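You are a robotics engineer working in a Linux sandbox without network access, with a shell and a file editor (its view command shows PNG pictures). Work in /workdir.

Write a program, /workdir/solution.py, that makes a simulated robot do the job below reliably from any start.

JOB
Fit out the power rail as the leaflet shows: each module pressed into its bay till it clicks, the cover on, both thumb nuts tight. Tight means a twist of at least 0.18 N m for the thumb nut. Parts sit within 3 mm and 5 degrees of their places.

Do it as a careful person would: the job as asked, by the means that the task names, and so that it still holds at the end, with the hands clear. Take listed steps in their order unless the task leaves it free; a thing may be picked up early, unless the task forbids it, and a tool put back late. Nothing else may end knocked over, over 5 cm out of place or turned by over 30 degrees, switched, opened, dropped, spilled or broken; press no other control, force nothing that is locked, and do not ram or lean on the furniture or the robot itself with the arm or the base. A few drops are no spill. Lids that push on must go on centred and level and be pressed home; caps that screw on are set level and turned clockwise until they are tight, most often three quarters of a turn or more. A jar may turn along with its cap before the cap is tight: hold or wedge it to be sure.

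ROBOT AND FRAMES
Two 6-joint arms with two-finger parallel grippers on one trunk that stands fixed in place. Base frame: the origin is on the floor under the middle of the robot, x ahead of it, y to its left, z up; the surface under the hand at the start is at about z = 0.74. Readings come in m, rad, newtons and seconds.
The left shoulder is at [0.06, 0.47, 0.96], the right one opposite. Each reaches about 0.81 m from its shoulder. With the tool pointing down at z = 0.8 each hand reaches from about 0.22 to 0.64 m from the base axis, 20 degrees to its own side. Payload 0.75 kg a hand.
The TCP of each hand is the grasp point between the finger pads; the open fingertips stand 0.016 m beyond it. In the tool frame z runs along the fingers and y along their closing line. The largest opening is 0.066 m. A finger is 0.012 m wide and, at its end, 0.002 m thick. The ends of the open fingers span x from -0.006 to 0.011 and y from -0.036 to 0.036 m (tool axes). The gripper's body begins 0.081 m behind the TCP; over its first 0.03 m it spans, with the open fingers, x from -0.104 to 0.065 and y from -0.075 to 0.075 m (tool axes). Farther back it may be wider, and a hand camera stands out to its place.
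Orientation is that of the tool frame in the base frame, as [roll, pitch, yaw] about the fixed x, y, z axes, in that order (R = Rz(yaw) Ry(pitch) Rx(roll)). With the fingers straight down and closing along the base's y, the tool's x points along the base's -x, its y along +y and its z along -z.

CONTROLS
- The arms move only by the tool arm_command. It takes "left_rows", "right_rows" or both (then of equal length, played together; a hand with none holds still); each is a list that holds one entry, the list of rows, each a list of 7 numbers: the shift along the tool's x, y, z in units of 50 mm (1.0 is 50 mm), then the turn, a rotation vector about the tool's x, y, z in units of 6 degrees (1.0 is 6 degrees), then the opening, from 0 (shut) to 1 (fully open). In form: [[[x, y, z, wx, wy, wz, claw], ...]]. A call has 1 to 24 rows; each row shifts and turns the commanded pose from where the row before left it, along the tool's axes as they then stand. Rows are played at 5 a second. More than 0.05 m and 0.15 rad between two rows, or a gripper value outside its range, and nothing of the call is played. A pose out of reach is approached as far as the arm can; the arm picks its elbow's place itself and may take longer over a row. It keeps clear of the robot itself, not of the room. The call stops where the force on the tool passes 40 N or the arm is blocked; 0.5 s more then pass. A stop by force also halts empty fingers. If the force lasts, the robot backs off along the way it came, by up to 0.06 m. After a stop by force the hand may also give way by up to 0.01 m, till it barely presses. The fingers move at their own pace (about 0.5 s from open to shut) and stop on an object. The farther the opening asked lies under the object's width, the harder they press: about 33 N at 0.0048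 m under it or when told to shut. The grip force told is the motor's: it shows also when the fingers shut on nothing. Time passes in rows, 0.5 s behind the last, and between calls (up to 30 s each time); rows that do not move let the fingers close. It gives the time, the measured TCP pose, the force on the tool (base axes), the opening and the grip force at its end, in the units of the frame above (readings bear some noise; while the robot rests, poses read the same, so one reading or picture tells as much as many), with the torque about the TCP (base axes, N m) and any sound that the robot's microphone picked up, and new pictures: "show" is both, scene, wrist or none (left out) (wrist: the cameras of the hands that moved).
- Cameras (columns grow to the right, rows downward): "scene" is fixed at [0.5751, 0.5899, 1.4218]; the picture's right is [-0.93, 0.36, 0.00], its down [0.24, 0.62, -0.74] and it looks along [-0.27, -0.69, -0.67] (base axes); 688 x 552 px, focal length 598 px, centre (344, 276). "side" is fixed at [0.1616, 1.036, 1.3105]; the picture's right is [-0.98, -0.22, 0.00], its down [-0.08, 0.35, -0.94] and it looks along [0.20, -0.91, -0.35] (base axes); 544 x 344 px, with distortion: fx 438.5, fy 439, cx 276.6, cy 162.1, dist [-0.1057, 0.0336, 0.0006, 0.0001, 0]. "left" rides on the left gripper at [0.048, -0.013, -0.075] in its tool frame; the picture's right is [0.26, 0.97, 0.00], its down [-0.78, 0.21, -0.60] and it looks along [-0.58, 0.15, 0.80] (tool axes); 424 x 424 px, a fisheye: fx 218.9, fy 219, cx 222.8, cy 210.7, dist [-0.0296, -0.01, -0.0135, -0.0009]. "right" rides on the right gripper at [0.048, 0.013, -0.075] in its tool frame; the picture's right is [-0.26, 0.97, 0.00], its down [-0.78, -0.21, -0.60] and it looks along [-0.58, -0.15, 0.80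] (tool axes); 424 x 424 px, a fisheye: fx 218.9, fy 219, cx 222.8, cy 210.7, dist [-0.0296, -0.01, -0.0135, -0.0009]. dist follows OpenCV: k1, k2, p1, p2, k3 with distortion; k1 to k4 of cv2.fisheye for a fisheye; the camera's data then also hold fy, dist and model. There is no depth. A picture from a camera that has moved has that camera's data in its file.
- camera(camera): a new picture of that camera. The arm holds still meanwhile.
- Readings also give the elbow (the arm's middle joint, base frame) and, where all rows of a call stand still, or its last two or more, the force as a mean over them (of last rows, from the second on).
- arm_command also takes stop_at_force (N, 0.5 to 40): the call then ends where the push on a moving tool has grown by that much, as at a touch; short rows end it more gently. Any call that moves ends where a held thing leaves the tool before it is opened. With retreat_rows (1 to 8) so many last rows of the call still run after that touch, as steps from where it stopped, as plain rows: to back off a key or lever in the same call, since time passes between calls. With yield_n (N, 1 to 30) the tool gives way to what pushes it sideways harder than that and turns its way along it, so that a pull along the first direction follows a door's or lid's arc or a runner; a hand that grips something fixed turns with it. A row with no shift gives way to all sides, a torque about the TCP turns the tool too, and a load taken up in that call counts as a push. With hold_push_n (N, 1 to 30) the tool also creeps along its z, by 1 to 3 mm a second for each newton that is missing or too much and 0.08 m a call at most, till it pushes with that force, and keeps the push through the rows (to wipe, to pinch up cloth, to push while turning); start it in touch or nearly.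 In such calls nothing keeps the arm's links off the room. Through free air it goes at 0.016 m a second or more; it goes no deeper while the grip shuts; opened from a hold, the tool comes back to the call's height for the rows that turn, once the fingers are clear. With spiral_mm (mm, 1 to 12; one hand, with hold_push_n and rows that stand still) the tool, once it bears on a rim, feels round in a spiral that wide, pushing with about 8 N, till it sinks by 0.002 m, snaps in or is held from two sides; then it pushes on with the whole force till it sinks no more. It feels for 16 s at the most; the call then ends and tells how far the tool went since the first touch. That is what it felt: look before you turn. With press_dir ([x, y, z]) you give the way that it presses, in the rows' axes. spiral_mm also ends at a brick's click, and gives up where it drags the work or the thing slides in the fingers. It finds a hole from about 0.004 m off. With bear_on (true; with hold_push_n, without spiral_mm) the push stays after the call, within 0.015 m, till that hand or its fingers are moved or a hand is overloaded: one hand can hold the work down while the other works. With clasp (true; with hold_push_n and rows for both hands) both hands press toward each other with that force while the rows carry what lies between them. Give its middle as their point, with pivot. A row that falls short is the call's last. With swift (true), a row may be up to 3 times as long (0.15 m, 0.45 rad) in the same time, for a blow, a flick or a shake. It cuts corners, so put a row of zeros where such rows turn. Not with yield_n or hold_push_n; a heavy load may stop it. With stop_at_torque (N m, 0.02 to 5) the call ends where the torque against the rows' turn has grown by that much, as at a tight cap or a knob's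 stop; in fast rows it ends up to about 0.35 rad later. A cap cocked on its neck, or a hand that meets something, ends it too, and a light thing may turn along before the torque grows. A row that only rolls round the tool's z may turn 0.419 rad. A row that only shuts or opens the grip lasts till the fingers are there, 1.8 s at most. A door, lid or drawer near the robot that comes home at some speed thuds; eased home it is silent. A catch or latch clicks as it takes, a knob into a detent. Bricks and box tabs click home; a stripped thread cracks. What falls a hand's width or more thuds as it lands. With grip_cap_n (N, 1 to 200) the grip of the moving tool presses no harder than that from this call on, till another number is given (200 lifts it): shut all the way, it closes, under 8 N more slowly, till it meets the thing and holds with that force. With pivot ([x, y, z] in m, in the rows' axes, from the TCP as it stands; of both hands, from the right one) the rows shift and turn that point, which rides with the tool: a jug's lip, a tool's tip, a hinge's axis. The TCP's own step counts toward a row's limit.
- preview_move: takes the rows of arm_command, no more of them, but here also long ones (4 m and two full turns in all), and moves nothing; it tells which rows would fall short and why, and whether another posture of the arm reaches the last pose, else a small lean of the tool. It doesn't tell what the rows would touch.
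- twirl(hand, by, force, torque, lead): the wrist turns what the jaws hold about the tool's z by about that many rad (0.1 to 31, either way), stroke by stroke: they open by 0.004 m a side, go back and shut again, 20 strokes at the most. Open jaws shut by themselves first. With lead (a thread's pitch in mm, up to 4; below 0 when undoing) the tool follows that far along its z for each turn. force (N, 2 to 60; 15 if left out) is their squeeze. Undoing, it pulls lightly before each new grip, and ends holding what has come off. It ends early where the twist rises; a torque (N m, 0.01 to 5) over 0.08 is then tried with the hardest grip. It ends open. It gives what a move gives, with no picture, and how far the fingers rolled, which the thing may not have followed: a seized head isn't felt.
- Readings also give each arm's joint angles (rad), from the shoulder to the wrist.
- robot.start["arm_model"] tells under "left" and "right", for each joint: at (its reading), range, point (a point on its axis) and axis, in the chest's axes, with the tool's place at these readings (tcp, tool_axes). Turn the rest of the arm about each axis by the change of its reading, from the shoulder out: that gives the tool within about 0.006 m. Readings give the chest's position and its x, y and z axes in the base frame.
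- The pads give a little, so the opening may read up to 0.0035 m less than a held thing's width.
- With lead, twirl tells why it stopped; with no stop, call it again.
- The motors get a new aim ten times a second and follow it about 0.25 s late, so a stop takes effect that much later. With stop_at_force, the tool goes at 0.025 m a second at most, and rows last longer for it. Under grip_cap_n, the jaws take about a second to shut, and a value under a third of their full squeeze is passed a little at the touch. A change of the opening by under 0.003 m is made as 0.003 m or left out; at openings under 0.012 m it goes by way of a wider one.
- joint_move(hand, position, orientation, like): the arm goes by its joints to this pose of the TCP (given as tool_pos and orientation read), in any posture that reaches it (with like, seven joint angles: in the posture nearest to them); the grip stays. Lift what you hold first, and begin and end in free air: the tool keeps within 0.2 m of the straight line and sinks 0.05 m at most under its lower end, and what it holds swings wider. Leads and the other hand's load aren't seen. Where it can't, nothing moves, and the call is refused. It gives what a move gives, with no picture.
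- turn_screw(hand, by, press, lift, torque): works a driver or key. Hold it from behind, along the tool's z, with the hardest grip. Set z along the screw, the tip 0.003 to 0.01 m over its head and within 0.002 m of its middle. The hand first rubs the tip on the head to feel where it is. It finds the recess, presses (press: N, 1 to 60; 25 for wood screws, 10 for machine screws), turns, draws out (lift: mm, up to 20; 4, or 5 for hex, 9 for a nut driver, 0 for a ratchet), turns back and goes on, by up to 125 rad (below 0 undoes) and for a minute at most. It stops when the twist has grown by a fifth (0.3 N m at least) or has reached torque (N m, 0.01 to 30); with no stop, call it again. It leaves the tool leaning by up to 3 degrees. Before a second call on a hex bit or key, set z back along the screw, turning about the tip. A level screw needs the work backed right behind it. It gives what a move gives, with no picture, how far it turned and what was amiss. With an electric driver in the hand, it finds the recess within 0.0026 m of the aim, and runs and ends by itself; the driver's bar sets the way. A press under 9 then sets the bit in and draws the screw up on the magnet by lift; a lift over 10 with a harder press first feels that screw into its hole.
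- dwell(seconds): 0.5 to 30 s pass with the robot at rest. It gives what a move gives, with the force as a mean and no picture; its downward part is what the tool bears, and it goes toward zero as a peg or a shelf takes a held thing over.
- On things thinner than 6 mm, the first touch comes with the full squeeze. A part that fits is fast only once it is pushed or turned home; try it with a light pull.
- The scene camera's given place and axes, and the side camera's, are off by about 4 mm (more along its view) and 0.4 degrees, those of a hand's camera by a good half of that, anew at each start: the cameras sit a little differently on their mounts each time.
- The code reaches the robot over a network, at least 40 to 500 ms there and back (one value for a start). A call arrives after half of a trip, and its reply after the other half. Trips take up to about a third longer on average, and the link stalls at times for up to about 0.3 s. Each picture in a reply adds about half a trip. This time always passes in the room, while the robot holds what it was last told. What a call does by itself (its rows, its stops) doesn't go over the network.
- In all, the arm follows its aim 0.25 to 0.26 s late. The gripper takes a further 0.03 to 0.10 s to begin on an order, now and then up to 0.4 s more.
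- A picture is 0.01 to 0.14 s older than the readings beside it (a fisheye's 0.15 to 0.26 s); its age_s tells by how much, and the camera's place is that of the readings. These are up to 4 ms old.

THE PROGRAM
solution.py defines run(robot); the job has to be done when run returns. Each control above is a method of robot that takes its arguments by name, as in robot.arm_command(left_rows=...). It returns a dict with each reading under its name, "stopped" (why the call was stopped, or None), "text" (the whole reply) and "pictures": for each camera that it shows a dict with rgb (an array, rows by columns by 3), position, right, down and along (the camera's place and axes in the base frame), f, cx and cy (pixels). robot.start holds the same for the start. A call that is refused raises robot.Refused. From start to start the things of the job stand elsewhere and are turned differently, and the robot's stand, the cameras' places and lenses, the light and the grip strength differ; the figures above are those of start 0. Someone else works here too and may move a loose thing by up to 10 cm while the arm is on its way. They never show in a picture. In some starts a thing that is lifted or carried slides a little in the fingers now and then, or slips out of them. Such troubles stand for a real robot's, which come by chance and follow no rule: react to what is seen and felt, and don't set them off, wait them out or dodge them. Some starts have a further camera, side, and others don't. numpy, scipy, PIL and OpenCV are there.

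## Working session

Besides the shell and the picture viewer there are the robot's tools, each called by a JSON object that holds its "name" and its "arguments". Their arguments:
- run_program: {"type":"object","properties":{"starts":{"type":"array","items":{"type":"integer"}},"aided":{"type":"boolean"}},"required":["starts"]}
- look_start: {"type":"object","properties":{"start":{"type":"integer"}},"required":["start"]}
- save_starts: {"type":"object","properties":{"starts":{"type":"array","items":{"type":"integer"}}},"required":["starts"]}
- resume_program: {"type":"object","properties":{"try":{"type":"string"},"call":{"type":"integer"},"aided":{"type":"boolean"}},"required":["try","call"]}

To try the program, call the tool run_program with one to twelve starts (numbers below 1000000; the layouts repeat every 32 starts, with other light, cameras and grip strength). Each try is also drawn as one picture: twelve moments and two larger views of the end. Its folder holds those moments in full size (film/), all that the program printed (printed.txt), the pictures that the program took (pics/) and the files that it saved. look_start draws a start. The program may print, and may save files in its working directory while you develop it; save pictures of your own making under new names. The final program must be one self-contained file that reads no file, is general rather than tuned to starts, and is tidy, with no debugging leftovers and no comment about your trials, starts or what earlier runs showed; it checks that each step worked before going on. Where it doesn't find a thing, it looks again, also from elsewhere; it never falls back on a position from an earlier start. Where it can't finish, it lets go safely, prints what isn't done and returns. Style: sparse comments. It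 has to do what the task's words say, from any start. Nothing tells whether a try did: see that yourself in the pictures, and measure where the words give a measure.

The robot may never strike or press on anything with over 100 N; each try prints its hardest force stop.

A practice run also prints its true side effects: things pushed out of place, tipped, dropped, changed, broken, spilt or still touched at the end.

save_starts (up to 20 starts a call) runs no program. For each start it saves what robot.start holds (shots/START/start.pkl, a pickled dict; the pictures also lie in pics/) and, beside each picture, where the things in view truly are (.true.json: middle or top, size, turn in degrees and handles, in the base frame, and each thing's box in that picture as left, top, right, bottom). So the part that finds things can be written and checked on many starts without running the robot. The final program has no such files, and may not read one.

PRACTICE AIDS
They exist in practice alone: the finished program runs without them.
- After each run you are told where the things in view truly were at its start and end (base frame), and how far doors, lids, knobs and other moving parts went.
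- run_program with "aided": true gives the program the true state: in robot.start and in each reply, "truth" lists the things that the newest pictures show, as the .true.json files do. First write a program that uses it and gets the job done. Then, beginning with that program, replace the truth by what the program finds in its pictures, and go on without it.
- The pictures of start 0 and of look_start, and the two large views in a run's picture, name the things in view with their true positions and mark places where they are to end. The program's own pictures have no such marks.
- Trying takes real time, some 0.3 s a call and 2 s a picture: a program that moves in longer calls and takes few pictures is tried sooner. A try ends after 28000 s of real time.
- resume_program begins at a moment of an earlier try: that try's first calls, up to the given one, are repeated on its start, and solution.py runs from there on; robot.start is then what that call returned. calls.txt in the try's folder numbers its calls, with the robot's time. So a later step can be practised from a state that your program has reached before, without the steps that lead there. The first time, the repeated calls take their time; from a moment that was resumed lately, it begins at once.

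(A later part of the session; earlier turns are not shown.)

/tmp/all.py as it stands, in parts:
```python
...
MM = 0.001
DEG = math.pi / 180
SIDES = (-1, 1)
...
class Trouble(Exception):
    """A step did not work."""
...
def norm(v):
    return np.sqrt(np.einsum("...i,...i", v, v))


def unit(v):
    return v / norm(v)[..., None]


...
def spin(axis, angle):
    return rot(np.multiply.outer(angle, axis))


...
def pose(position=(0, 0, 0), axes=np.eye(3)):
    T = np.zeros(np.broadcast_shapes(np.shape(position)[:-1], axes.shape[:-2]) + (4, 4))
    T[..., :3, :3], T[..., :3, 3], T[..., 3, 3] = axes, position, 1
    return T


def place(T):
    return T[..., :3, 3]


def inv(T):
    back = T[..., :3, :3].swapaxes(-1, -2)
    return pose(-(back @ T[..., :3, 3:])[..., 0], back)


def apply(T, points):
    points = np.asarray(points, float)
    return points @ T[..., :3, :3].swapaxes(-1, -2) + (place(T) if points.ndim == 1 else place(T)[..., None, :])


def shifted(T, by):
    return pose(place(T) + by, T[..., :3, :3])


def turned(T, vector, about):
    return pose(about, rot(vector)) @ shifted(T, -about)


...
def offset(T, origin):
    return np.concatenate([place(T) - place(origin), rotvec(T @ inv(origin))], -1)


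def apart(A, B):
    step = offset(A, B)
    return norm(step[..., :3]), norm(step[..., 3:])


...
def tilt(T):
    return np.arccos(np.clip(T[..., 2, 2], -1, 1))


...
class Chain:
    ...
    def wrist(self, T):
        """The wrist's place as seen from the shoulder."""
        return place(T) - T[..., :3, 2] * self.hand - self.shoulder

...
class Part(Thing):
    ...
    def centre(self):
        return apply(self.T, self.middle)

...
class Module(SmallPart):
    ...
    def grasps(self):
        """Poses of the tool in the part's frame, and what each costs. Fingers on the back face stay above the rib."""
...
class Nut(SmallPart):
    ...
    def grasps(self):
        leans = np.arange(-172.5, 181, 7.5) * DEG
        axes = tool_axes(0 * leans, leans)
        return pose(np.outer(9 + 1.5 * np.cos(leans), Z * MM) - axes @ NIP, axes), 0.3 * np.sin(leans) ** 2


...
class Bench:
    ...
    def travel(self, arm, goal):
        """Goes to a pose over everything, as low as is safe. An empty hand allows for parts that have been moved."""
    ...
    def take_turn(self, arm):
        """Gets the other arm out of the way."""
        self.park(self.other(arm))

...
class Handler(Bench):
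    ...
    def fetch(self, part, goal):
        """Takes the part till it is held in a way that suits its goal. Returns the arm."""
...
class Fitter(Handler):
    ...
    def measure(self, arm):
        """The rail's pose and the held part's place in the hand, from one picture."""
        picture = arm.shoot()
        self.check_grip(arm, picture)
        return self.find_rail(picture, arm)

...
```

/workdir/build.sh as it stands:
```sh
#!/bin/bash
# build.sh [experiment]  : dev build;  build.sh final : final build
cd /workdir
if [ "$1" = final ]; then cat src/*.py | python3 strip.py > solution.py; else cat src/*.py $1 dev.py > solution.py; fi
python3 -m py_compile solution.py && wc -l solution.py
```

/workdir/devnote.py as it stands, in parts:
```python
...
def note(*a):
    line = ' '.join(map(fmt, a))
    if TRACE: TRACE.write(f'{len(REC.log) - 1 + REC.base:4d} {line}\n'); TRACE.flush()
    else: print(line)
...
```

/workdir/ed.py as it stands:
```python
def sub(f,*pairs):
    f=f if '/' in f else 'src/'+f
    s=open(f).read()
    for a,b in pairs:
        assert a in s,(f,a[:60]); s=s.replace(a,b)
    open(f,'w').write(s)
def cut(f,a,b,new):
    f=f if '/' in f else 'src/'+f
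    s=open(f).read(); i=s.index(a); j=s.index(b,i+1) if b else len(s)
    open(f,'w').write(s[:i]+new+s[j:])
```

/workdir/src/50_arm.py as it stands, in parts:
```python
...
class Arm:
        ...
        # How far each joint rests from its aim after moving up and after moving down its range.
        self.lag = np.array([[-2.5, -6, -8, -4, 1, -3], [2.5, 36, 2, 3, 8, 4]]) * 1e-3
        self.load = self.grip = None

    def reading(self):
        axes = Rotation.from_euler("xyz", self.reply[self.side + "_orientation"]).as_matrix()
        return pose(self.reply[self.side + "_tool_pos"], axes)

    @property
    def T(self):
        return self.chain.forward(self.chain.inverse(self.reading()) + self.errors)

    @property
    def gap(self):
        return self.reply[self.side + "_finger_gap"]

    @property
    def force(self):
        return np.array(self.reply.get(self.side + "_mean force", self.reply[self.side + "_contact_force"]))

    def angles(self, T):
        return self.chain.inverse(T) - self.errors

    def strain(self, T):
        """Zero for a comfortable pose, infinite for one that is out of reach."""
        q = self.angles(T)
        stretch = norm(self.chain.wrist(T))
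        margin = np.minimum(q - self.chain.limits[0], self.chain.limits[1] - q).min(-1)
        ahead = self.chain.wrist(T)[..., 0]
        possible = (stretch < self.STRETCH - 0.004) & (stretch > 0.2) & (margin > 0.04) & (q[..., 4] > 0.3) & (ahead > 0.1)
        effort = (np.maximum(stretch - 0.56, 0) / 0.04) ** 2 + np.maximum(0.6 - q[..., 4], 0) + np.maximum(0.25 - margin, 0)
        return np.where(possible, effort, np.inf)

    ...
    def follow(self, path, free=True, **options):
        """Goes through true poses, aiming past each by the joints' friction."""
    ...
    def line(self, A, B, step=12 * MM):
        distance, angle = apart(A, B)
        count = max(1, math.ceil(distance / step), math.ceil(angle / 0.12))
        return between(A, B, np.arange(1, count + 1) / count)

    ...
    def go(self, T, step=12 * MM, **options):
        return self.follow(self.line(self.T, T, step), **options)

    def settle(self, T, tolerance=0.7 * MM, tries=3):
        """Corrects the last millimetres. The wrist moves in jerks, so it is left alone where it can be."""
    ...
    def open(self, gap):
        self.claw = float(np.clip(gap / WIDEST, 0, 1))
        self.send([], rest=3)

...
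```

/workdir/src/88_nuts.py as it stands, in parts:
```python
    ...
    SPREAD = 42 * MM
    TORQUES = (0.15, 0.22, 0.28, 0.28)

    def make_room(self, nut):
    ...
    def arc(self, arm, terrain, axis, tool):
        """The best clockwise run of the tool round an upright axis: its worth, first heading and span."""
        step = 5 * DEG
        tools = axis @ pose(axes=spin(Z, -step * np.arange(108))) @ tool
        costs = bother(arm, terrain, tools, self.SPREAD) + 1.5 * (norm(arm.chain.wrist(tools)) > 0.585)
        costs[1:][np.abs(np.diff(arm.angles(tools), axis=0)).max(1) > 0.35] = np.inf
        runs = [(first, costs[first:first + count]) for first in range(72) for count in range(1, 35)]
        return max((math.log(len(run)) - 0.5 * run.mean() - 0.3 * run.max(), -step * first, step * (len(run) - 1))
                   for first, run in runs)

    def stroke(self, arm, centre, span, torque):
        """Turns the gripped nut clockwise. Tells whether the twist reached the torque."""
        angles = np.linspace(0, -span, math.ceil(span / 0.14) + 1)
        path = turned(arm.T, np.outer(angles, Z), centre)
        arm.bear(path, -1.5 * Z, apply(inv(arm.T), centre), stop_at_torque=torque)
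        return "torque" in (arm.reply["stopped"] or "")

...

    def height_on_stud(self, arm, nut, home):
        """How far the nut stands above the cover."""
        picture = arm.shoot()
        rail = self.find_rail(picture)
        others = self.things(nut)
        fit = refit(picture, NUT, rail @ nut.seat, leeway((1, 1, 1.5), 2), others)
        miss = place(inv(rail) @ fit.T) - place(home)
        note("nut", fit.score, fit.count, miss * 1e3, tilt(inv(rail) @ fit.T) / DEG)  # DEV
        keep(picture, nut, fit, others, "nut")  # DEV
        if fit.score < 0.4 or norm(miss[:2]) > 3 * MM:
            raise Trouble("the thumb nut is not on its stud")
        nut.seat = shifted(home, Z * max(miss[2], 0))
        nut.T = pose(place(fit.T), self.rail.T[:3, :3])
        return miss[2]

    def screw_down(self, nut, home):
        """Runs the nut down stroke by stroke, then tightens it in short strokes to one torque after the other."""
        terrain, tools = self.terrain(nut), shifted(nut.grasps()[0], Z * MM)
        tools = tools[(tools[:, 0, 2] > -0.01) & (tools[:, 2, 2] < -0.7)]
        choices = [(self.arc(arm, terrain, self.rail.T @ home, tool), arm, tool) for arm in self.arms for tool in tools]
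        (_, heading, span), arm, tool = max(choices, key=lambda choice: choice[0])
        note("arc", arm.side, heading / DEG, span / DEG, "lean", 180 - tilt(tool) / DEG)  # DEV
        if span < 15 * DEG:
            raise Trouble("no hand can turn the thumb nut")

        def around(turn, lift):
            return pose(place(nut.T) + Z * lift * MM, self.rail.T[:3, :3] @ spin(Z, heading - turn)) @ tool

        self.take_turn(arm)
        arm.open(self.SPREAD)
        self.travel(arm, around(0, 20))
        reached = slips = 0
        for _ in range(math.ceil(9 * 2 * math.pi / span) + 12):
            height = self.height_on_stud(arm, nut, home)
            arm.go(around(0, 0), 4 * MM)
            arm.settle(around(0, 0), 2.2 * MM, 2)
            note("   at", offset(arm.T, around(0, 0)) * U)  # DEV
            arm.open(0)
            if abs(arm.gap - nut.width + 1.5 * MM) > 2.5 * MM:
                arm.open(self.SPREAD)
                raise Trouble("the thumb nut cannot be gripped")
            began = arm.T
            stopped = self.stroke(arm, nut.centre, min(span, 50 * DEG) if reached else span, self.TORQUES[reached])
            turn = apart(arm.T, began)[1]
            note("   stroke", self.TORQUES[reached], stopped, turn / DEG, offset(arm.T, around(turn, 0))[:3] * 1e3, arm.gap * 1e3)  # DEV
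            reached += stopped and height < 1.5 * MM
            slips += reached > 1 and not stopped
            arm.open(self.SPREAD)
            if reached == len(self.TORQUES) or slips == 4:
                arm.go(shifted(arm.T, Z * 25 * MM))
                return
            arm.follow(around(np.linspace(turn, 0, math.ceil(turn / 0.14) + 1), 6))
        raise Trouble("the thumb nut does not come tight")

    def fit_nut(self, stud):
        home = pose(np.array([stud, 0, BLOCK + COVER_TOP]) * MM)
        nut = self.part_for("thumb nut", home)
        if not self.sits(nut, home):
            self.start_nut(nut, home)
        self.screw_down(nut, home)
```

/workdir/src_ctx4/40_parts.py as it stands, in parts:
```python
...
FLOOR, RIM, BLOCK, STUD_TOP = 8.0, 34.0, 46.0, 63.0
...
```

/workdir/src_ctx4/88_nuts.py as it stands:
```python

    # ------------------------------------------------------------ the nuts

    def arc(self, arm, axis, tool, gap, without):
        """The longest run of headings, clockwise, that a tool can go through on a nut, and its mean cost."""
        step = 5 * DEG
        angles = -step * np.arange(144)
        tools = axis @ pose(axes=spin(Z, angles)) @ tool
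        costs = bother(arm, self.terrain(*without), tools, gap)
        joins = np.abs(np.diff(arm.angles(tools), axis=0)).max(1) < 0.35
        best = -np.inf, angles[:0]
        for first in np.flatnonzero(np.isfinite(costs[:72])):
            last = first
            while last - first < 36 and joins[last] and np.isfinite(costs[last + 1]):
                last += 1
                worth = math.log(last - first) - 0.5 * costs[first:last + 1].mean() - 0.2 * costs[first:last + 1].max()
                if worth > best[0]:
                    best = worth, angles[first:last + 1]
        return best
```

```bash
cd /workdir
cat > t.py <<'E'
from ed import *
sub('50_arm.py',
 ('''        effort = (np.maximum(stretch - 0.56, 0) / 0.04) ** 2 + np.maximum(0.6 - q[..., 4], 0) + np.maximum(0.25 - margin, 0)
''','''        effort = ((np.maximum(stretch - 0.56, 0) / 0.04) ** 2 + (stretch > 0.585)
                  + np.maximum(0.6 - q[..., 4], 0) + np.maximum(0.25 - margin, 0))
'''),
 ('''    def angles(self, T):''','''    @property
    def twist(self):
        return self.reply[self.side + "_torque"][2]

    def angles(self, T):'''))
sub('88_nuts.py',
 ('''    TORQUES = (0.15, 0.22, 0.28, 0.28)
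''',''),
 (''' + 1.5 * (norm(arm.chain.wrist(tools)) > 0.585)''',''))
cut('88_nuts.py','    def stroke(','    def height_on_stud(','''    def stroke(self, arm, centre, span):
        """Turns the hand clockwise round the centre."""
        path = turned(arm.T, np.outer(np.linspace(0, -span, math.ceil(span / 0.14) + 1), Z), centre)
        arm.bear(path, -1.5 * Z, apply(inv(arm.T), centre))

    def felt_stroke(self, arm, centre, span, idle=np.inf):
        """A stroke in short steps that tells the twist after each. It ends a little after that has risen over idle."""
        point, twists = apply(inv(arm.T), centre), []
        for T in turned(arm.T, np.outer(-np.arange(7 * DEG, span, 7 * DEG), Z), centre):
            finished = arm.bear(T, -1.5 * Z, point)
            twists.append(arm.twist)
            if not finished or max(twists[:-4], default=0) > idle + 0.15:
                break
        note("   twists", np.array(twists), arm.gap * 1e3)  # DEV
        return np.array(twists)

    def feel_onto_stud(self, arm, top, way):
        """Rests the held nut on the stud beside its hole, then slides it to and fro. Tells whether it sank."""
        across = unit((top @ inv(arm.grip))[:3, 1] * [1, 1, 0]) * way

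        def tool(height, along, aside=0.0):
            return shifted(top, (Z * height + across * along + np.cross(Z, across) * aside) * MM) @ inv(arm.grip)

        def height():
            return (arm.T[2, 3] - tool(0, 0)[2, 3]) / MM

        def bear(*marks):
            marks = [arm.T, *marks]
            arm.bear(np.concatenate([arm.line(a, b, 0.8 * MM) for a, b in zip(marks, marks[1:])]), -2.5 * Z, place(arm.grip))
            note("   feel", offset(arm.T, tool(0, 0)) * U, arm.force)  # DEV

        arm.go(tool(3, -3.5), 4 * MM)
        arm.settle(tool(3, -3.5), MM, 2)
        note("   start", offset(arm.T, tool(0, 0)) * U, arm.force, across)  # DEV
        bear(tool(-1.5, -3.5))
        bear(tool(height() - 1, -3.5))
        rest, along = height(), -2.5
        for aside in (0, 1.2, -1.2, 2.4, -2.4):
            bear(tool(height() - 1, along, aside), tool(height() - 1, -along, aside))
            along = -along
            if height() < rest - 1.2:
                bear(tool(height() - 1, 0, aside))
                return height() < rest - 1.9
        return False

    def start_nut(self, nut, home):
        """Sets the nut on its stud and gives it a first turn."""
        top = shifted(home, Z * (STUD_TOP * MM - home[2, 3]))
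        arm = self.fetch(nut, self.rail.T @ top)
        _, heading, span = self.arc(arm, self.terrain(), self.rail.T @ top, inv(arm.grip))
        note("first arc", heading / DEG, span / DEG, "lean", 180 - tilt(arm.grip) / DEG)  # DEV
        top = top @ pose(axes=spin(Z, heading))
        self.travel(arm, self.rail.T @ shifted(top, Z * 12 * MM) @ inv(arm.grip))
        for way in SIDES * 2:
            sank = self.feel_onto_stud(arm, self.measure(arm) @ top, way)
            rail = self.measure(arm)
            miss = place(inv(rail) @ arm.T @ arm.grip) - place(top)
            note("   on stud", sank, miss * 1e3, tilt(arm.T @ arm.grip) / DEG)  # DEV
            if miss[2] < (-2 if sank else -4) * MM and norm(miss[:2]) < 2.5 * MM:
                break
            arm.go(shifted(arm.T, Z * 14 * MM), 3 * MM, free=False)
        else:
            raise Trouble("the thumb nut does not go onto its stud")
        upright = rail @ shifted(top, Z * miss[2])
        arm.bear(upright @ inv(arm.grip), -1.5 * Z, place(arm.grip))
        arm.load, nut.T, nut.seat = None, upright, shifted(top, -Z * 3.5 * MM)
        self.stroke(arm, nut.centre, span)
        arm.open(self.SPREAD)
        arm.go(shifted(arm.T, Z * 25 * MM))

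''')
cut('88_nuts.py','    def screw_down(','    def fit_nut(','''    def screw_down(self, nut, home):
        """Runs the nut down stroke by stroke, and on till the fingers have slipped on it under a firm twist."""
        terrain, tools = self.terrain(nut), shifted(nut.grasps()[0], Z * MM)
        tools = tools[(tools[:, 0, 2] > -0.01) & (tools[:, 2, 2] < -0.7)]
        choices = [(self.arc(arm, terrain, self.rail.T @ home, tool), arm, tool) for arm in self.arms for tool in tools]
        (_, heading, span), arm, tool = max(choices, key=lambda choice: choice[0])
        note("arc", arm.side, heading / DEG, span / DEG, "lean", 180 - tilt(tool) / DEG)  # DEV
        if span < 20 * DEG:
            raise Trouble("no hand can turn the thumb nut")

        def around(turn, lift):
            return pose(place(nut.T) + Z * lift * MM, self.rail.T[:3, :3] @ spin(Z, heading - turn)) @ tool

        def swing_back():
            turn = apart(arm.T, around(0, 0))[1]
            arm.follow(around(np.linspace(turn, 0, math.ceil(turn / 0.14) + 1), 6))

        self.take_turn(arm)
        arm.open(self.SPREAD)
        self.travel(arm, around(0, 20))
        idle, firm = np.median(self.felt_stroke(arm, nut.centre, min(span, 45 * DEG))), 0
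        for _ in range(math.ceil(8 * 2 * math.pi / span) + 4):
            swing_back()
            height = self.height_on_stud(arm, nut, home)
            arm.go(around(0, 0), 4 * MM)
            arm.settle(around(0, 0), 2.2 * MM, 2)
            note("   at", offset(arm.T, around(0, 0)) * U)  # DEV
            arm.open(0)
            gripped = abs(arm.gap - nut.width + 1.5 * MM) < 2.5 * MM
            if gripped and height > 0.6 * MM:
                self.stroke(arm, nut.centre, span)
            elif gripped:
                twist = self.felt_stroke(arm, nut.centre, span, idle).max() - idle
                firm += (twist > TIGHT + 0.03) + (twist > TIGHT + 0.1) * 1
            note("   stroke", arm.twist, firm, offset(arm.T, around(apart(arm.T, around(0, 0))[1], 0))[:3] * 1e3, arm.gap * 1e3)  # DEV
            gripped = gripped and arm.gap > 20 * MM
            arm.open(self.SPREAD)
            if not gripped:
                raise Trouble("the fingers do not hold the thumb nut")
            if firm >= 3:
                arm.go(shifted(arm.T, Z * 25 * MM))
                return
        raise Trouble("the thumb nut does not come tight")

''')
E
python3 t.py; sed -n 1,14p src/40_parts.py
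```

```text
# ---------------------------------------------------------------- the kit
# Each part has its origin in the middle of its underside, x along the rail to the right and y to the back.

ORDER = ("red", "white", "white", "blue")
BAYS = (-76.5, -25.5, 25.5, 76.5)
STUDS = (-124.0, 124.0)
FLOOR, RIM, BLOCK, STUD_TOP = 8.0, 34.0, 46.0, 63.0
LATCH = 9.5
SHOULDER, MODULE_TOP, COVER_TOP, NUT_TOP = 37.4, 46.0, 8.0, 16.0
BOARD_AT, COVER_AT = np.array([0, -60, 0]) * MM, np.array([0, -118, 12]) * MM
BOARD_TOP = 0.75
LEAFLET_SLOPE = np.array([0, math.cos(60 * DEG), math.sin(60 * DEG)])
```

```bash
cd /workdir && python3 - <<'E'
from ed import *
sub('40_parts.py',('LATCH = 9.5\n','LATCH = 9.5\nTIGHT = 0.18\n'))
sub('88_nuts.py',('(twist > TIGHT + 0.03) + (twist > TIGHT + 0.1) * 1','int(twist > TIGHT + 0.03) + int(twist > TIGHT + 0.1)'))
E
cat exp/whole.py; ./build.sh exp/whole.py
```

```text
2063 solution.py
```

{"name": "run_program", "arguments": {"starts": [1,7]}}

```text
start 1: the program ran to its end; ended at 1594 s after 948 calls; force stops 1, the hardest at 66 N; side effects: none; picture: runs/023_start1/film.png
truly, at the start (base frame, m): rail cover middle [0.385, -0.035, 0.766], turned -90.0 degrees; red switch module middle [0.471, -0.288, 0.773], turned -153.0 degrees; white mains module middle [0.418, 0.206, 0.773], turned -3.0 degrees; white mains module middle [0.352, -0.301, 0.773], turned 16.0 degrees; blue charging module middle [0.566, 0.192, 0.769], turned 125.0 degrees; thumb nut middle [0.49, 0.288, 0.748], turned -165.0 degrees; thumb nut middle [0.591, -0.292, 0.748], turned 111.0 degrees; power rail board middle [0.443, -0.035, 0.751], turned -90.0 degrees; power rail middle [0.503, -0.035, 0.781], turned -90.0 degrees
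truly, at the end (base frame, m): rail cover middle [0.504, -0.04, 0.8], turned -92.0 degrees; red switch module middle [0.508, 0.037, 0.781], turned -92.0 degrees; white mains module middle [0.506, -0.014, 0.781], turned -92.0 degrees; white mains module middle [0.504, -0.065, 0.781], turned -92.0 degrees; blue charging module middle [0.502, -0.116, 0.781], turned -92.0 degrees; thumb nut middle [0.508, 0.085, 0.812], turned -73.0 degrees; thumb nut middle [0.5, -0.163, 0.812], turned 151.0 degrees; purple cutting middle [0.344, -0.522, 0.794], turned 170.0 degrees; filler cap middle [0.358, -0.442, 0.748], turned 90.0 degrees; green cutting middle [0.41, -0.522, 0.794], turned 90.0 degrees; gauge cap middle [0.433, -0.442, 0.766], turned 90.0 degrees; purple cutting middle [0.476, -0.522, 0.794], turned -110.0 degrees; cutting block middle [0.443, -0.522, 0.75], turned -90.0 degrees; green cutting middle [0.542, -0.522, 0.794], turned -30.0 degrees; plant dome middle [0.533, -0.642, 0.786], turned 90.0 degrees; propagator deck middle [0.338, -0.762, 0.753], turned -90.0 degrees
Trying again, as the white module slipped out.
Trying again, as the cover slipped out.
Trying again, as the fingers do not hold the thumb nut.
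Trying again, as no hand can take the thumb nut.
Trying again, as no hand can take the thumb nut.
Trying again, as no hand can take the thumb nut.
Trying again, as no hand can take the thumb nut.
Trying again, as no hand can take the thumb nut.
Trying again, as no hand can take the thumb nut.
Trying again, as the thumb nut is not on its stud.
The modules are home, the cover is on and both thumb nuts are tight.
calls 948 pictures 126 real 2436 in calls 2356 cpu 74 clock 1593.5

start 7: the program ran to its end; ended at 1310 s after 542 calls; force stops 0; side effects: none; picture: runs/023_start7/film.png
truly, at the start (base frame, m): rail cover middle [0.435, -0.135, 0.766], turned -90.0 degrees; red switch module middle [0.446, -0.38, 0.773], turned -1.0 degrees; white mains module middle [0.398, 0.169, 0.773], turned 35.0 degrees; white mains module middle [0.499, -0.462, 0.769], turned -48.0 degrees; blue charging module middle [0.456, 0.074, 0.773], turned 46.0 degrees; thumb nut middle [0.612, -0.197, 0.748], turned -99.0 degrees; thumb nut middle [0.506, -0.355, 0.758], turned -102.0 degrees; power rail board middle [0.493, -0.135, 0.751], turned -90.0 degrees; power rail middle [0.553, -0.135, 0.781], turned -90.0 degrees
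truly, at the end (base frame, m): rail cover middle [0.435, -0.135, 0.766], turned -90.0 degrees; red switch module middle [0.554, -0.059, 0.781], turned -90.0 degrees; white mains module middle [0.554, -0.11, 0.782], turned -90.0 degrees; white mains module middle [0.554, -0.161, 0.782], turned -90.0 degrees; blue charging module middle [0.515, 0.107, 0.773], turned -130.0 degrees; thumb nut middle [0.558, -0.396, 0.758], turned 43.0 degrees; thumb nut middle [0.506, -0.355, 0.758], turned -102.0 degrees; filler cap middle [0.408, -0.542, 0.748], turned 90.0 degrees; purple cutting middle [0.394, -0.622, 0.794], turned 170.0 degrees; gauge cap middle [0.483, -0.542, 0.766], turned 90.0 degrees; green cutting middle [0.46, -0.622, 0.794], turned 90.0 degrees; purple cutting middle [0.526, -0.622, 0.794], turned -110.0 degrees; cutting block middle [0.493, -0.622, 0.75], turned -90.0 degrees; teal t-shirt middle [0.499, 0.66, 0.742], its own corners (two of the hem, then the upper outer ends) [[0.239, 0.478, 0.742], [0.239, 0.842, 0.743], [0.626, 0.935, 0.743], [0.626, 0.386, 0.743]], the middle of its top edge [0.723, 0.66, 0.742], 100% lying open; power rail board middle [0.493, -0.135, 0.751], turned -90.0 degrees; green cutting middle [0.592, -0.622, 0.794], turned -30.0 degrees
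Trying again, as no hand can take the white module.
Trying again, as the white module cannot be taken.
Trying again, as the white module cannot be taken.
Trying again, as the white module cannot be taken.
Trying again, as the white module cannot be taken.
Trying again, as the white module cannot be taken.
Trying again, as no hand can take the blue module.
Trying again, as no hand can take the blue module.
Trying again, as no hand can take the blue module.
Trying again, as no hand can take the blue module.
Trying again, as no hand can take the blue module.
Trying again, as no hand can take the blue module.
Trying again, as no hand can take the blue module.
Stopped, as no hand can take the blue module. Not done: the blue module of bay 4, the cover, the left thumb nut, the right thumb nut.
calls 542 pictures 142 real 1242 in calls 1125 cpu 107 clock 1310.1
```

```bash
cd /workdir && grep -n "TROUBLE\|STOP\|CHECKPOINT\|plan \|SEEK\|twists\|on stud\|arc\|put down\|next" runs/023_start1/trace.txt | cut -c1-170
```

```text
28:  26 CHECKPOINT survey
32:  29 plan red module right 1.54 lean 60.00 closing [-1.00 0.00 0.00] rests 672
40:  39 next 0.35 3.24
71:  75 CHECKPOINT done1
75:  77 plan white module left 0.18 lean 50.00 closing [-0.00 -1.00 0.00] rests 824
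81:  87 next 0.00 3.13
99: 113 CHECKPOINT done2
103: 116 plan white module right 0.04 lean 20.00 closing [0.00 1.00 0.00] rests 896
108: 124   STOP stopped in row 4 (right hand): the held thing left the tool; the commanded pose is now the measured one
109: 124 TROUBLE the white module slipped out
112: 132 SEEK white module
117: 136 plan white module right 0.04 lean 20.00 closing [0.00 1.00 0.00] rests 896
123: 145 next 0.00 3.04
141: 169 CHECKPOINT done3
145: 172 plan blue module left 3.72 lean 30.00 closing [0.00 1.00 0.00] rests 920
150: 182 plan blue module left 3.71 lean 30.00 closing [0.00 1.00 0.00] rests 920
156: 192 next inf 3.56
157: 197 put down (445.2 -16.9 772.1 tilt 0.3 yaw 180.0) [1.27 -0.94 4.84 -0.04 -0.44 -0.15] [-1.50 1.70 7.30]
158: 200 plan blue module right 0.04 lean 20.00 closing [0.00 1.00 0.00] rests 920
164: 213 next 0.00 3.01
183: 236 CHECKPOINT done4
186: 239 cover plan right 1.02 0.00
192: 251   STOP stopped in row 6 (right hand): the held thing left the tool; the commanded pose is now the measured one
193: 251 TROUBLE the cover slipped out
196: 259 SEEK cover
200: 264 cover plan right 1.82 0.00
214: 288 CHECKPOINT done5
217: 291 plan thumb nut left 0.22 lean 15.00 closing [0.00 1.00 0.00] rests 2520
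223: 299 next 0.00 3.01
224: 299 first arc -220.00 160.00 lean 16.93
237: 313    on stud False [-1.00 0.57 -3.39] 0.61
248: 324    on stud True [-1.21 0.95 -3.81] 0.39
249: 328 arc left -235.00 150.00 lean 30.00
250: 337    twists [0.14 0.12 0.06 0.08 0.08 0.08] 42.30
251: 338   STOP stopped in row 2 (left hand): the force on the tool passed its limit at 66 N (the readings are from after the stop); the commanded pose is now the measure
273: 352 TROUBLE the fingers do not hold the thumb nut
284: 361 arc left -235.00 150.00 lean 30.00
293: 369    twists [0.15 0.17 0.09 0.13 0.11 0.07] 42.00
424: 464    twists [0.20 0.20 0.19 0.19 0.15 0.15 0.10 0.14 0.04 0.08 0.00 0.07 0.09 0.07 0.11 0.15 0.06 0.15 0.15 0.16 0.13] 24.10
444: 480    twists [0.17 0.21 0.20 0.13 0.18 0.21 0.29 0.30 0.40 0.30 0.23] 24.80
458: 490    twists [0.64 0.39 0.31 0.24 0.49] 24.50
462: 492 CHECKPOINT done6
467: 495 plan thumb nut left inf lean 172.50 closing [0.00 1.00 0.00] rests 2484
468: 495 TROUBLE no hand can take the thumb nut
477: 502 plan thumb nut left inf lean 172.50 closing [0.00 1.00 0.00] rests 4140
478: 502 TROUBLE no hand can take the thumb nut
487: 509 plan thumb nut left inf lean 172.50 closing [0.00 1.00 0.00] rests 2484
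488: 509 TROUBLE no hand can take the thumb nut
497: 516 plan thumb nut left inf lean 172.50 closing [0.00 1.00 0.00] rests 2484
498: 516 TROUBLE no hand can take the thumb nut
507: 523 plan thumb nut left inf lean 172.50 closing [0.00 1.00 0.00] rests 4140
508: 523 TROUBLE no hand can take the thumb nut
517: 530 plan thumb nut left inf lean 172.50 closing [0.00 1.00 0.00] rests 2484
518: 530 TROUBLE no hand can take the thumb nut
527: 537 plan thumb nut right 1.01 lean 0.00 closing [0.00 1.00 0.00] rests 2484
541: 547 next 0.00 3.00
542: 547 first arc -155.00 165.00 lean 0.82
562: 558    on stud True [1.79 -1.73 -4.30] 1.11
567: 562 arc right -75.00 165.00 lean 0.00
577: 571    twists [0.06 0.01 0.02 -0.02 0.02 0.01] 41.60
591: 580 TROUBLE the thumb nut is not on its stud
601: 588 plan thumb nut right 0.01 lean 7.50 closing [0.00 1.00 0.00] rests 2484
614: 597 next 0.00 3.00
615: 597 first arc -0.00 165.00 lean 7.60
632: 606    on stud True [-1.18 -0.25 -8.42] 0.28
637: 610 arc right -75.00 165.00 lean 0.00
647: 619    twists [0.03 -0.03 0.02 0.00 -0.02 0.02] 42.00
695: 658    twists [0.05 0.07 0.06 0.08 0.06 0.04 0.04 0.01 0.04 0.03 0.06 0.08 0.03 0.05 0.04 0.08 0.05 0.05 0.05 0.04 0.05 0.05 0.06] 24.80
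727: 686    twists [0.04 0.06 0.08 0.07 0.05 0.05 0.01 0.07 0.03 0.09 0.07 0.07 0.04 0.08 0.04 0.06 0.02 0.09 0.03 0.02 0.03 0.05 0.04] 24.50
760: 715    twists [0.05 0.07 0.03 0.03 0.06 0.00 0.05 0.04 0.05 0.04 0.07 0.09 0.06 0.03 0.02 0.08 0.07 0.04 0.05 0.07 0.04 0.02 0.03] 24.50
792: 743    twists [0.03 0.04 0.06 0.04 0.06 0.06 0.05 0.07 0.04 0.01 0.07 0.03 0.07 0.03 0.09 0.09 0.07 0.05 0.02 0.03 0.05 0.10 0.06] 24.80
824: 771    twists [0.06 0.03 0.06 0.02 0.05 0.06 0.07 0.03 0.08 0.04 0.07 0.09 0.09 0.07 0.07 0.05 0.03 0.02 0.03 0.04 0.05 0.05 0.04] 24.50
856: 799    twists [0.04 0.09 0.06 0.06 0.09 0.04 0.09 0.02 0.01 0.07 0.07 0.05 0.06 0.02 0.08 0.07 0.03 0.01 0.03 0.04 0.10 0.06 0.03] 24.50
888: 827    twists [0.02 0.05 0.07 0.05 0.09 0.06 0.07 0.05 0.06 0.08 0.06 0.05 0.06 0.05 0.02 0.03 0.09 0.03 0.08 0.06 0.08 0.09 0.04] 24.80
920: 855    twists [0.07 0.02 0.06 0.07 0.07 0.04 0.02 0.02 0.07 0.10 0.05 0.06 0.07 0.04 0.06 0.07 0.06 0.00 0.08 0.01 0.03 -0.02 0.02] 24.50
952: 883    twists [0.05 0.04 0.03 0.07 0.02 0.04 0.08 0.06 0.04 0.02 0.07 0.04 0.06 0.08 0.04 0.08 0.04 0.04 0.04 0.03 0.03 0.04 0.03] 24.50
984: 911    twists [0.07 0.03 0.00 0.03 0.05 0.10 0.04 0.06 0.05 0.05 0.06 0.09 0.07 0.03 0.08 0.04 0.04 0.06 0.06 0.04 0.04 0.04 0.00] 24.80
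1009: 932    twists [0.03 0.05 0.01 0.02 0.06 0.07 0.07 0.07 0.02 0.04 0.11 0.22 0.40 0.37 0.23 0.14] 24.50
1023: 942    twists [0.41 0.24 0.11 0.32 0.33] 24.80
1027: 944 CHECKPOINT done7
```

```bash
cd /workdir && grep -v "   rib\| rail 0\|push\|   step\|   level\|   end\|   start\|corners\| kit " runs/023_start7/trace.txt | cut -c1-160 | head -130
```

```text
  26 blue module candidate [454.8 77.4 773.0] 3 0.68 309 0.95 (454.5 77.3 774.8 tilt 0.3 yaw -133.8)
  26 red module candidate [452.2 -366.7 773.0] 3 0.78 420 0.94 (449.4 -376.5 774.6 tilt 1.1 yaw 179.9)
  26 white module candidate [397.7 168.7 773.0] 3 0.61 391 0.54 (395.9 172.0 775.4 tilt 0.5 yaw -144.2)
  26 white module candidate [333.3 -456.1 773.0] 3 0.35 143 0.03 (332.1 -474.4 768.7 tilt 89.8 yaw 89.4)
  26 white module candidate [505.4 -466.1 773.0] 3 0.71 376 0.34 (502.3 -457.1 770.8 tilt 12.2 yaw 132.8)
  26 thumb nut candidate [508.0 -350.0 760.0] 3 0.76 251 0.92 (508.8 -349.8 760.0 tilt 1.6 yaw 64.0)
  26 thumb nut candidate [610.2 -196.8 760.0] 3 0.73 113 0.22 (612.5 -190.7 750.7 tilt 2.5 yaw 117.9)
  29 sight thumb nut 0.75 83 contrast 0.80 (614.8 -190.1 751.7 tilt 1.9 yaw 118.0) moved [2.25 0.64 1.01]
  29 plan thumb nut left inf lean 172.50 closing [0.00 1.00 0.00] rests 1692
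  29 plan thumb nut right 1.20 lean 15.00 closing [0.00 1.00 0.00] rests 1476
  29 plan thumb nut right 1.20 lean 15.00 closing [0.00 1.00 0.00] rests 1476
  32 sight thumb nut 0.73 78 contrast 1.16 (615.2 -190.2 751.1 tilt 1.8 yaw 118.0) moved [0.41 -0.15 -0.61]
  36 at grasp [0.31 0.22 -0.62 -0.02 -0.10 0.03] [5.10 4.10 -1.90]
  37 gap 24.40 [0.69 -0.07 -0.14 -0.22 -0.24 0.09] [3.00 1.45 -0.32]
  39 grip 0.78 0.71 46 [-1.12 -0.24 0.08 -0.04 0.52 0.01] [-0.77 -0.06 0.98 -0.01 -2.78 0.00] gap 24.40
  42 put down (561.5 -389.4 760.4 tilt 0.1 yaw -99.3) [-0.46 0.28 0.52 -0.17 0.09 -0.31] [-8.50 -0.30 5.10]
  45 CHECKPOINT survey
  47 sight red module 0.84 122 contrast 1.12 (450.5 -375.2 774.1 tilt 0.5 yaw 179.5) moved [1.04 1.34 -0.56]
  47 plan red module right 0.12 lean 30.00 closing [1.00 -0.00 0.00] rests 592
  51 sight red module 0.75 106 contrast 0.88 (450.6 -375.3 775.0 tilt 0.8 yaw -0.6) moved [0.14 -0.17 0.90]
  55 at grasp [-1.19 0.54 -0.63 0.28 0.08 0.33] [-0.90 -0.40 -4.20]
  56 gap 43.80 [0.50 -0.38 0.22 0.05 -0.26 0.06] [0.06 0.36 -0.71]
  58 grip 0.76 0.76 74 [-0.80 -0.12 -0.84 -0.12 0.32 0.07] [0.02 0.00 0.02 -0.00 0.05 -0.00] gap 43.80
  58 next 0.06 3.12
  62 grip 0.78 0.78 74 [-0.09 0.00 -0.03 0.01 -0.15 -0.00] [-0.05 -0.00 -0.04 -0.00 -0.11 0.00] gap 43.80
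  69 grip 0.78 0.79 74 [-0.01 -0.13 0.16 0.04 0.52 -0.02] [0.35 -0.00 0.26 -0.01 0.68 -0.01] gap 43.80
  72 fingertips right 0.27 110.00 30.00
  75 in bay 0.79 100 [-0.10 0.14 16.6 1.27 -1.18 -0.12]
  83   TEXT heard: snap
  86 in bay 0.76 102 [-0.14 -0.20 0.88 0.00 -0.01 -0.14]
  86 CHECKPOINT done1
  89 sight white module 0.72 120 contrast 0.65 (396.3 172.1 774.5 tilt 0.5 yaw -144.1) moved [0.48 0.07 -0.84]
  89 plan white module right 3.66 lean 60.00 closing [0.00 1.00 0.00] rests 596
  93 sight white module 0.74 112 contrast 0.01 (398.2 173.3 777.5 tilt 0.1 yaw 35.4) moved [1.88 1.25 2.97]
  93 SEEK white module
  96 white module candidate [405.8 160.8 773.0] 1 0.74 142 0.60 (395.3 171.2 775.3 tilt 0.8 yaw 36.2)
  98 sight white module 0.76 71 contrast 0.66 (397.3 171.7 766.2 tilt 179.4 yaw -143.7) moved [2.05 0.52 -9.14]
  98 plan white module left inf lean 170.00 closing [-1.00 0.00 0.00] rests 1619
  98 TROUBLE no hand can take the white module
 104 rail from afar 0.84 498 [-0.44 -0.39 -1.27 0.13 -0.12 -0.18]
 107 sight white module 0.79 120 contrast 0.64 (396.6 172.5 774.8 tilt 1.0 yaw 36.1) moved [-0.75 0.79 8.63]
 107 plan white module right 3.66 lean 60.00 closing [0.00 1.00 0.00] rests 600
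 111 sight white module 0.73 112 contrast -0.04 (398.4 173.3 777.7 tilt 0.2 yaw 35.6) moved [1.82 0.78 2.90]
 111 SEEK white module
 114 white module candidate [405.8 160.8 773.0] 1 0.75 142 0.59 (394.9 171.5 775.7 tilt 0.8 yaw 36.5)
 116 sight white module 0.69 120 contrast 0.66 (396.8 171.9 774.5 tilt 0.6 yaw -144.0) moved [1.87 0.39 -1.18]
 116 plan white module right 3.66 lean 60.00 closing [0.00 1.00 0.00] rests 600
 120 sight white module 0.74 112 contrast -0.05 (398.3 173.3 777.7 tilt 0.2 yaw 35.5) moved [1.47 1.45 3.16]
 120 SEEK white module
 123 white module candidate [401.8 160.7 773.0] 1 0.75 142 0.62 (394.6 171.9 774.5 tilt 0.2 yaw -143.7)
 125 sight white module 0.72 120 contrast 0.66 (396.8 171.8 774.4 tilt 0.6 yaw 36.0) moved [2.19 -0.05 -0.07]
 125 plan white module right 3.66 lean 60.00 closing [0.00 1.00 0.00] rests 600
 129 sight white module 0.76 112 contrast -0.03 (398.5 173.3 777.6 tilt 0.4 yaw 35.6) moved [1.64 1.46 3.16]
 129 SEEK white module
 132 white module candidate [405.8 160.8 773.0] 1 0.75 142 0.60 (394.9 171.9 775.5 tilt 0.6 yaw 36.0)
 134 sight white module 0.70 120 contrast 0.65 (396.9 172.0 774.9 tilt 0.7 yaw 36.0) moved [1.99 0.13 -0.57]
 134 plan white module right 3.66 lean 60.00 closing [0.00 1.00 0.00] rests 600
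 138 sight white module 0.76 112 contrast -0.01 (398.3 173.2 777.3 tilt 0.3 yaw 35.6) moved [1.40 1.10 2.41]
 138 SEEK white module
 141 white module candidate [405.8 160.8 773.0] 1 0.77 142 0.59 (395.2 172.0 774.8 tilt 0.3 yaw -143.6)
 143 sight white module 0.72 120 contrast 0.66 (396.5 172.0 774.7 tilt 0.6 yaw -144.0) moved [1.24 -0.03 -0.11]
 143 TROUBLE the white module cannot be taken
 149 rail from afar 0.84 487 [0.09 0.07 0.01 0.20 -0.13 0.13]
 152 sight white module 0.75 120 contrast 0.66 (396.4 172.3 774.8 tilt 0.7 yaw 36.0) moved [-0.08 0.28 0.16]
 152 plan white module right 3.66 lean 60.00 closing [0.00 1.00 0.00] rests 600
 156 sight white module 0.78 112 contrast -0.02 (398.3 173.3 777.5 tilt 0.2 yaw 35.6) moved [1.86 0.98 2.73]
 156 SEEK white module
 159 white module candidate [405.8 160.8 773.0] 1 0.75 142 0.59 (395.2 171.5 775.8 tilt 0.6 yaw 36.2)
 161 sight white module 0.69 120 contrast 0.67 (396.5 172.2 774.8 tilt 0.8 yaw 35.9) moved [1.32 0.71 -1.07]
 161 plan white module right 3.66 lean 60.00 closing [0.00 1.00 0.00] rests 600
 165 sight white module 0.74 112 contrast -0.06 (398.4 173.2 777.5 tilt 0.2 yaw 35.6) moved [1.91 1.04 2.72]
 165 SEEK white module
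 168 white module candidate [405.8 160.8 773.0] 1 0.75 142 0.62 (395.3 171.5 775.3 tilt 0.7 yaw -143.9)
 170 sight white module 0.74 120 contrast 0.67 (396.7 171.8 774.8 tilt 0.8 yaw 36.2) moved [1.46 0.30 -0.45]
 170 plan white module right 3.65 lean 60.00 closing [0.00 1.00 0.00] rests 600
 174 sight white module 0.74 112 contrast -0.04 (398.4 173.2 777.6 tilt 0.1 yaw 35.7) moved [1.63 1.38 2.82]
 174 SEEK white module
 177 white module candidate [401.8 160.7 773.0] 1 0.73 142 0.60 (395.0 171.4 775.6 tilt 0.5 yaw 36.2)
 179 sight white module 0.72 120 contrast 0.67 (396.9 171.9 774.7 tilt 0.9 yaw 36.1) moved [1.92 0.51 -0.97]
 179 plan white module right 3.66 lean 60.00 closing [0.00 1.00 0.00] rests 600
 183 sight white module 0.74 112 contrast 0.01 (398.3 173.2 777.5 tilt 0.1 yaw 35.5) moved [1.47 1.31 2.88]
 183 SEEK white module
 186 white module candidate [405.8 160.8 773.0] 1 0.75 142 0.61 (395.4 171.2 774.8 tilt 0.9 yaw 36.0)
 188 sight white module 0.71 120 contrast 0.66 (396.7 172.2 774.9 tilt 0.7 yaw 35.6) moved [1.36 1.01 0.08]
 188 TROUBLE the white module cannot be taken
 194 rail from afar 0.83 498 [-0.37 -0.24 -0.07 0.19 -0.10 -0.04]
 197 sight white module 0.77 120 contrast 0.66 (397.0 172.2 774.4 tilt 0.8 yaw 36.1) moved [0.25 0.08 -0.47]
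 197 plan white module right 3.66 lean 60.00 closing [0.00 1.00 0.00] rests 600
 201 sight white module 0.72 112 contrast -0.08 (398.5 173.2 777.5 tilt 0.2 yaw 35.7) moved [1.50 0.94 3.08]
 201 SEEK white module
 204 white module candidate [405.8 160.8 773.0] 1 0.75 142 0.62 (395.0 172.0 775.6 tilt 0.6 yaw -143.8)
 206 sight white module 0.71 120 contrast 0.66 (396.7 171.9 774.4 tilt 0.6 yaw -144.1) moved [1.75 -0.03 -1.14]
 206 plan white module right 3.66 lean 60.00 closing [0.00 1.00 0.00] rests 600
 210 sight white module 0.73 112 contrast 0.01 (398.5 173.5 777.6 tilt 0.2 yaw 35.7) moved [1.78 1.60 3.13]
 210 SEEK white module
 213 white module candidate [405.8 160.8 773.0] 1 0.75 142 0.61 (395.2 171.6 775.7 tilt 0.6 yaw -143.7)
 215 sight white module 0.72 120 contrast 0.66 (396.9 171.8 774.7 tilt 0.9 yaw -144.0) moved [1.66 0.23 -0.99]
 215 plan white module right 3.66 lean 60.00 closing [0.00 1.00 0.00] rests 600
 219 sight white module 0.74 112 contrast -0.05 (398.5 173.5 777.8 tilt 0.2 yaw 35.7) moved [1.59 1.68 3.11]
 219 SEEK white module
 222 white module candidate [401.8 160.7 773.0] 1 0.74 142 0.62 (395.4 171.3 775.3 tilt 1.0 yaw -143.7)
 224 sight white module 0.72 120 contrast 0.67 (396.5 171.7 774.9 tilt 0.7 yaw 36.1) moved [1.14 0.45 -0.45]
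 224 plan white module right 3.65 lean 60.00 closing [0.00 1.00 0.00] rests 600
 228 sight white module 0.74 112 contrast -0.05 (398.3 173.0 777.7 tilt 0.2 yaw 35.7) moved [1.83 1.32 2.84]
 228 SEEK white module
 231 white module candidate [405.8 160.8 773.0] 1 0.72 142 0.61 (395.3 171.6 775.6 tilt 0.8 yaw 36.0)
 233 sight white module 0.73 120 contrast 0.68 (396.8 171.9 774.6 tilt 0.6 yaw 36.1) moved [1.51 0.38 -0.99]
 233 TROUBLE the white module cannot be taken
 239 rail from afar 0.82 479 [0.36 0.30 0.28 0.21 -0.15 0.04]
 242 sight white module 0.76 120 contrast 0.65 (396.7 172.2 774.7 tilt 0.9 yaw 36.1) moved [-0.18 0.27 0.07]
 242 plan white module right 3.66 lean 60.00 closing [0.00 1.00 0.00] rests 596
 246 sight white module 0.75 112 contrast -0.03 (398.5 173.6 778.0 tilt 0.2 yaw 35.6) moved [1.80 1.39 3.32]
 246 SEEK white module
 249 white module candidate [405.8 160.8 773.0] 1 0.73 142 0.61 (395.4 171.4 775.2 tilt 1.0 yaw 36.3)
 251 sight white module 0.69 120 contrast 0.66 (396.9 172.0 774.6 tilt 0.8 yaw 36.2) moved [1.55 0.61 -0.58]
 251 plan white module right 3.66 lean 60.00 closing [0.00 1.00 0.00] rests 596
 255 sight white module 0.77 112 contrast -0.01 (398.4 173.4 777.6 tilt 0.2 yaw 35.6) moved [1.54 1.44 2.97]
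 255 SEEK white module
 258 white module candidate [401.8 160.7 773.0] 1 0.75 142 0.61 (395.3 171.5 775.4 tilt 0.7 yaw -143.9)
 260 sight white module 0.70 120 contrast 0.65 (396.7 172.1 774.9 tilt 1.0 yaw -143.8) moved [1.41 0.55 -0.46]
 260 plan white module right 3.65 lean 60.00 closing [0.00 1.00 0.00] rests 596
 264 sight white module 0.73 112 contrast -0.05 (398.3 173.1 777.8 tilt 0.1 yaw 35.6) moved [1.61 1.01 2.90]
 264 SEEK white module
 267 white module candidate [405.8 160.8 773.0] 1 0.75 142 0.60 (395.3 171.5 775.3 tilt 0.8 yaw 36.1)
 269 sight white module 0.72 120 contrast 0.66 (396.7 172.1 774.7 tilt 0.7 yaw 35.8) moved [1.35 0.57 -0.64]
 269 plan white module right 3.66 lean 60.00 closing [0.00 1.00 0.00] rests 596
 273 sight white module 0.73 112 contrast -0.07 (398.1 173.5 777.6 tilt 0.2 yaw 35.7) moved [1.45 1.39 2.96]
 273 SEEK white module
 276 white module candidate [405.8 160.8 773.0] 1 0.76 142 0.60 (395.1 171.7 775.6 tilt 0.6 yaw -143.4)
 278 sight white module 0.72 120 contrast 0.66 (396.7 171.8 774.6 tilt 0.6 yaw -143.6) moved [1.62 0.06 -0.99]
```

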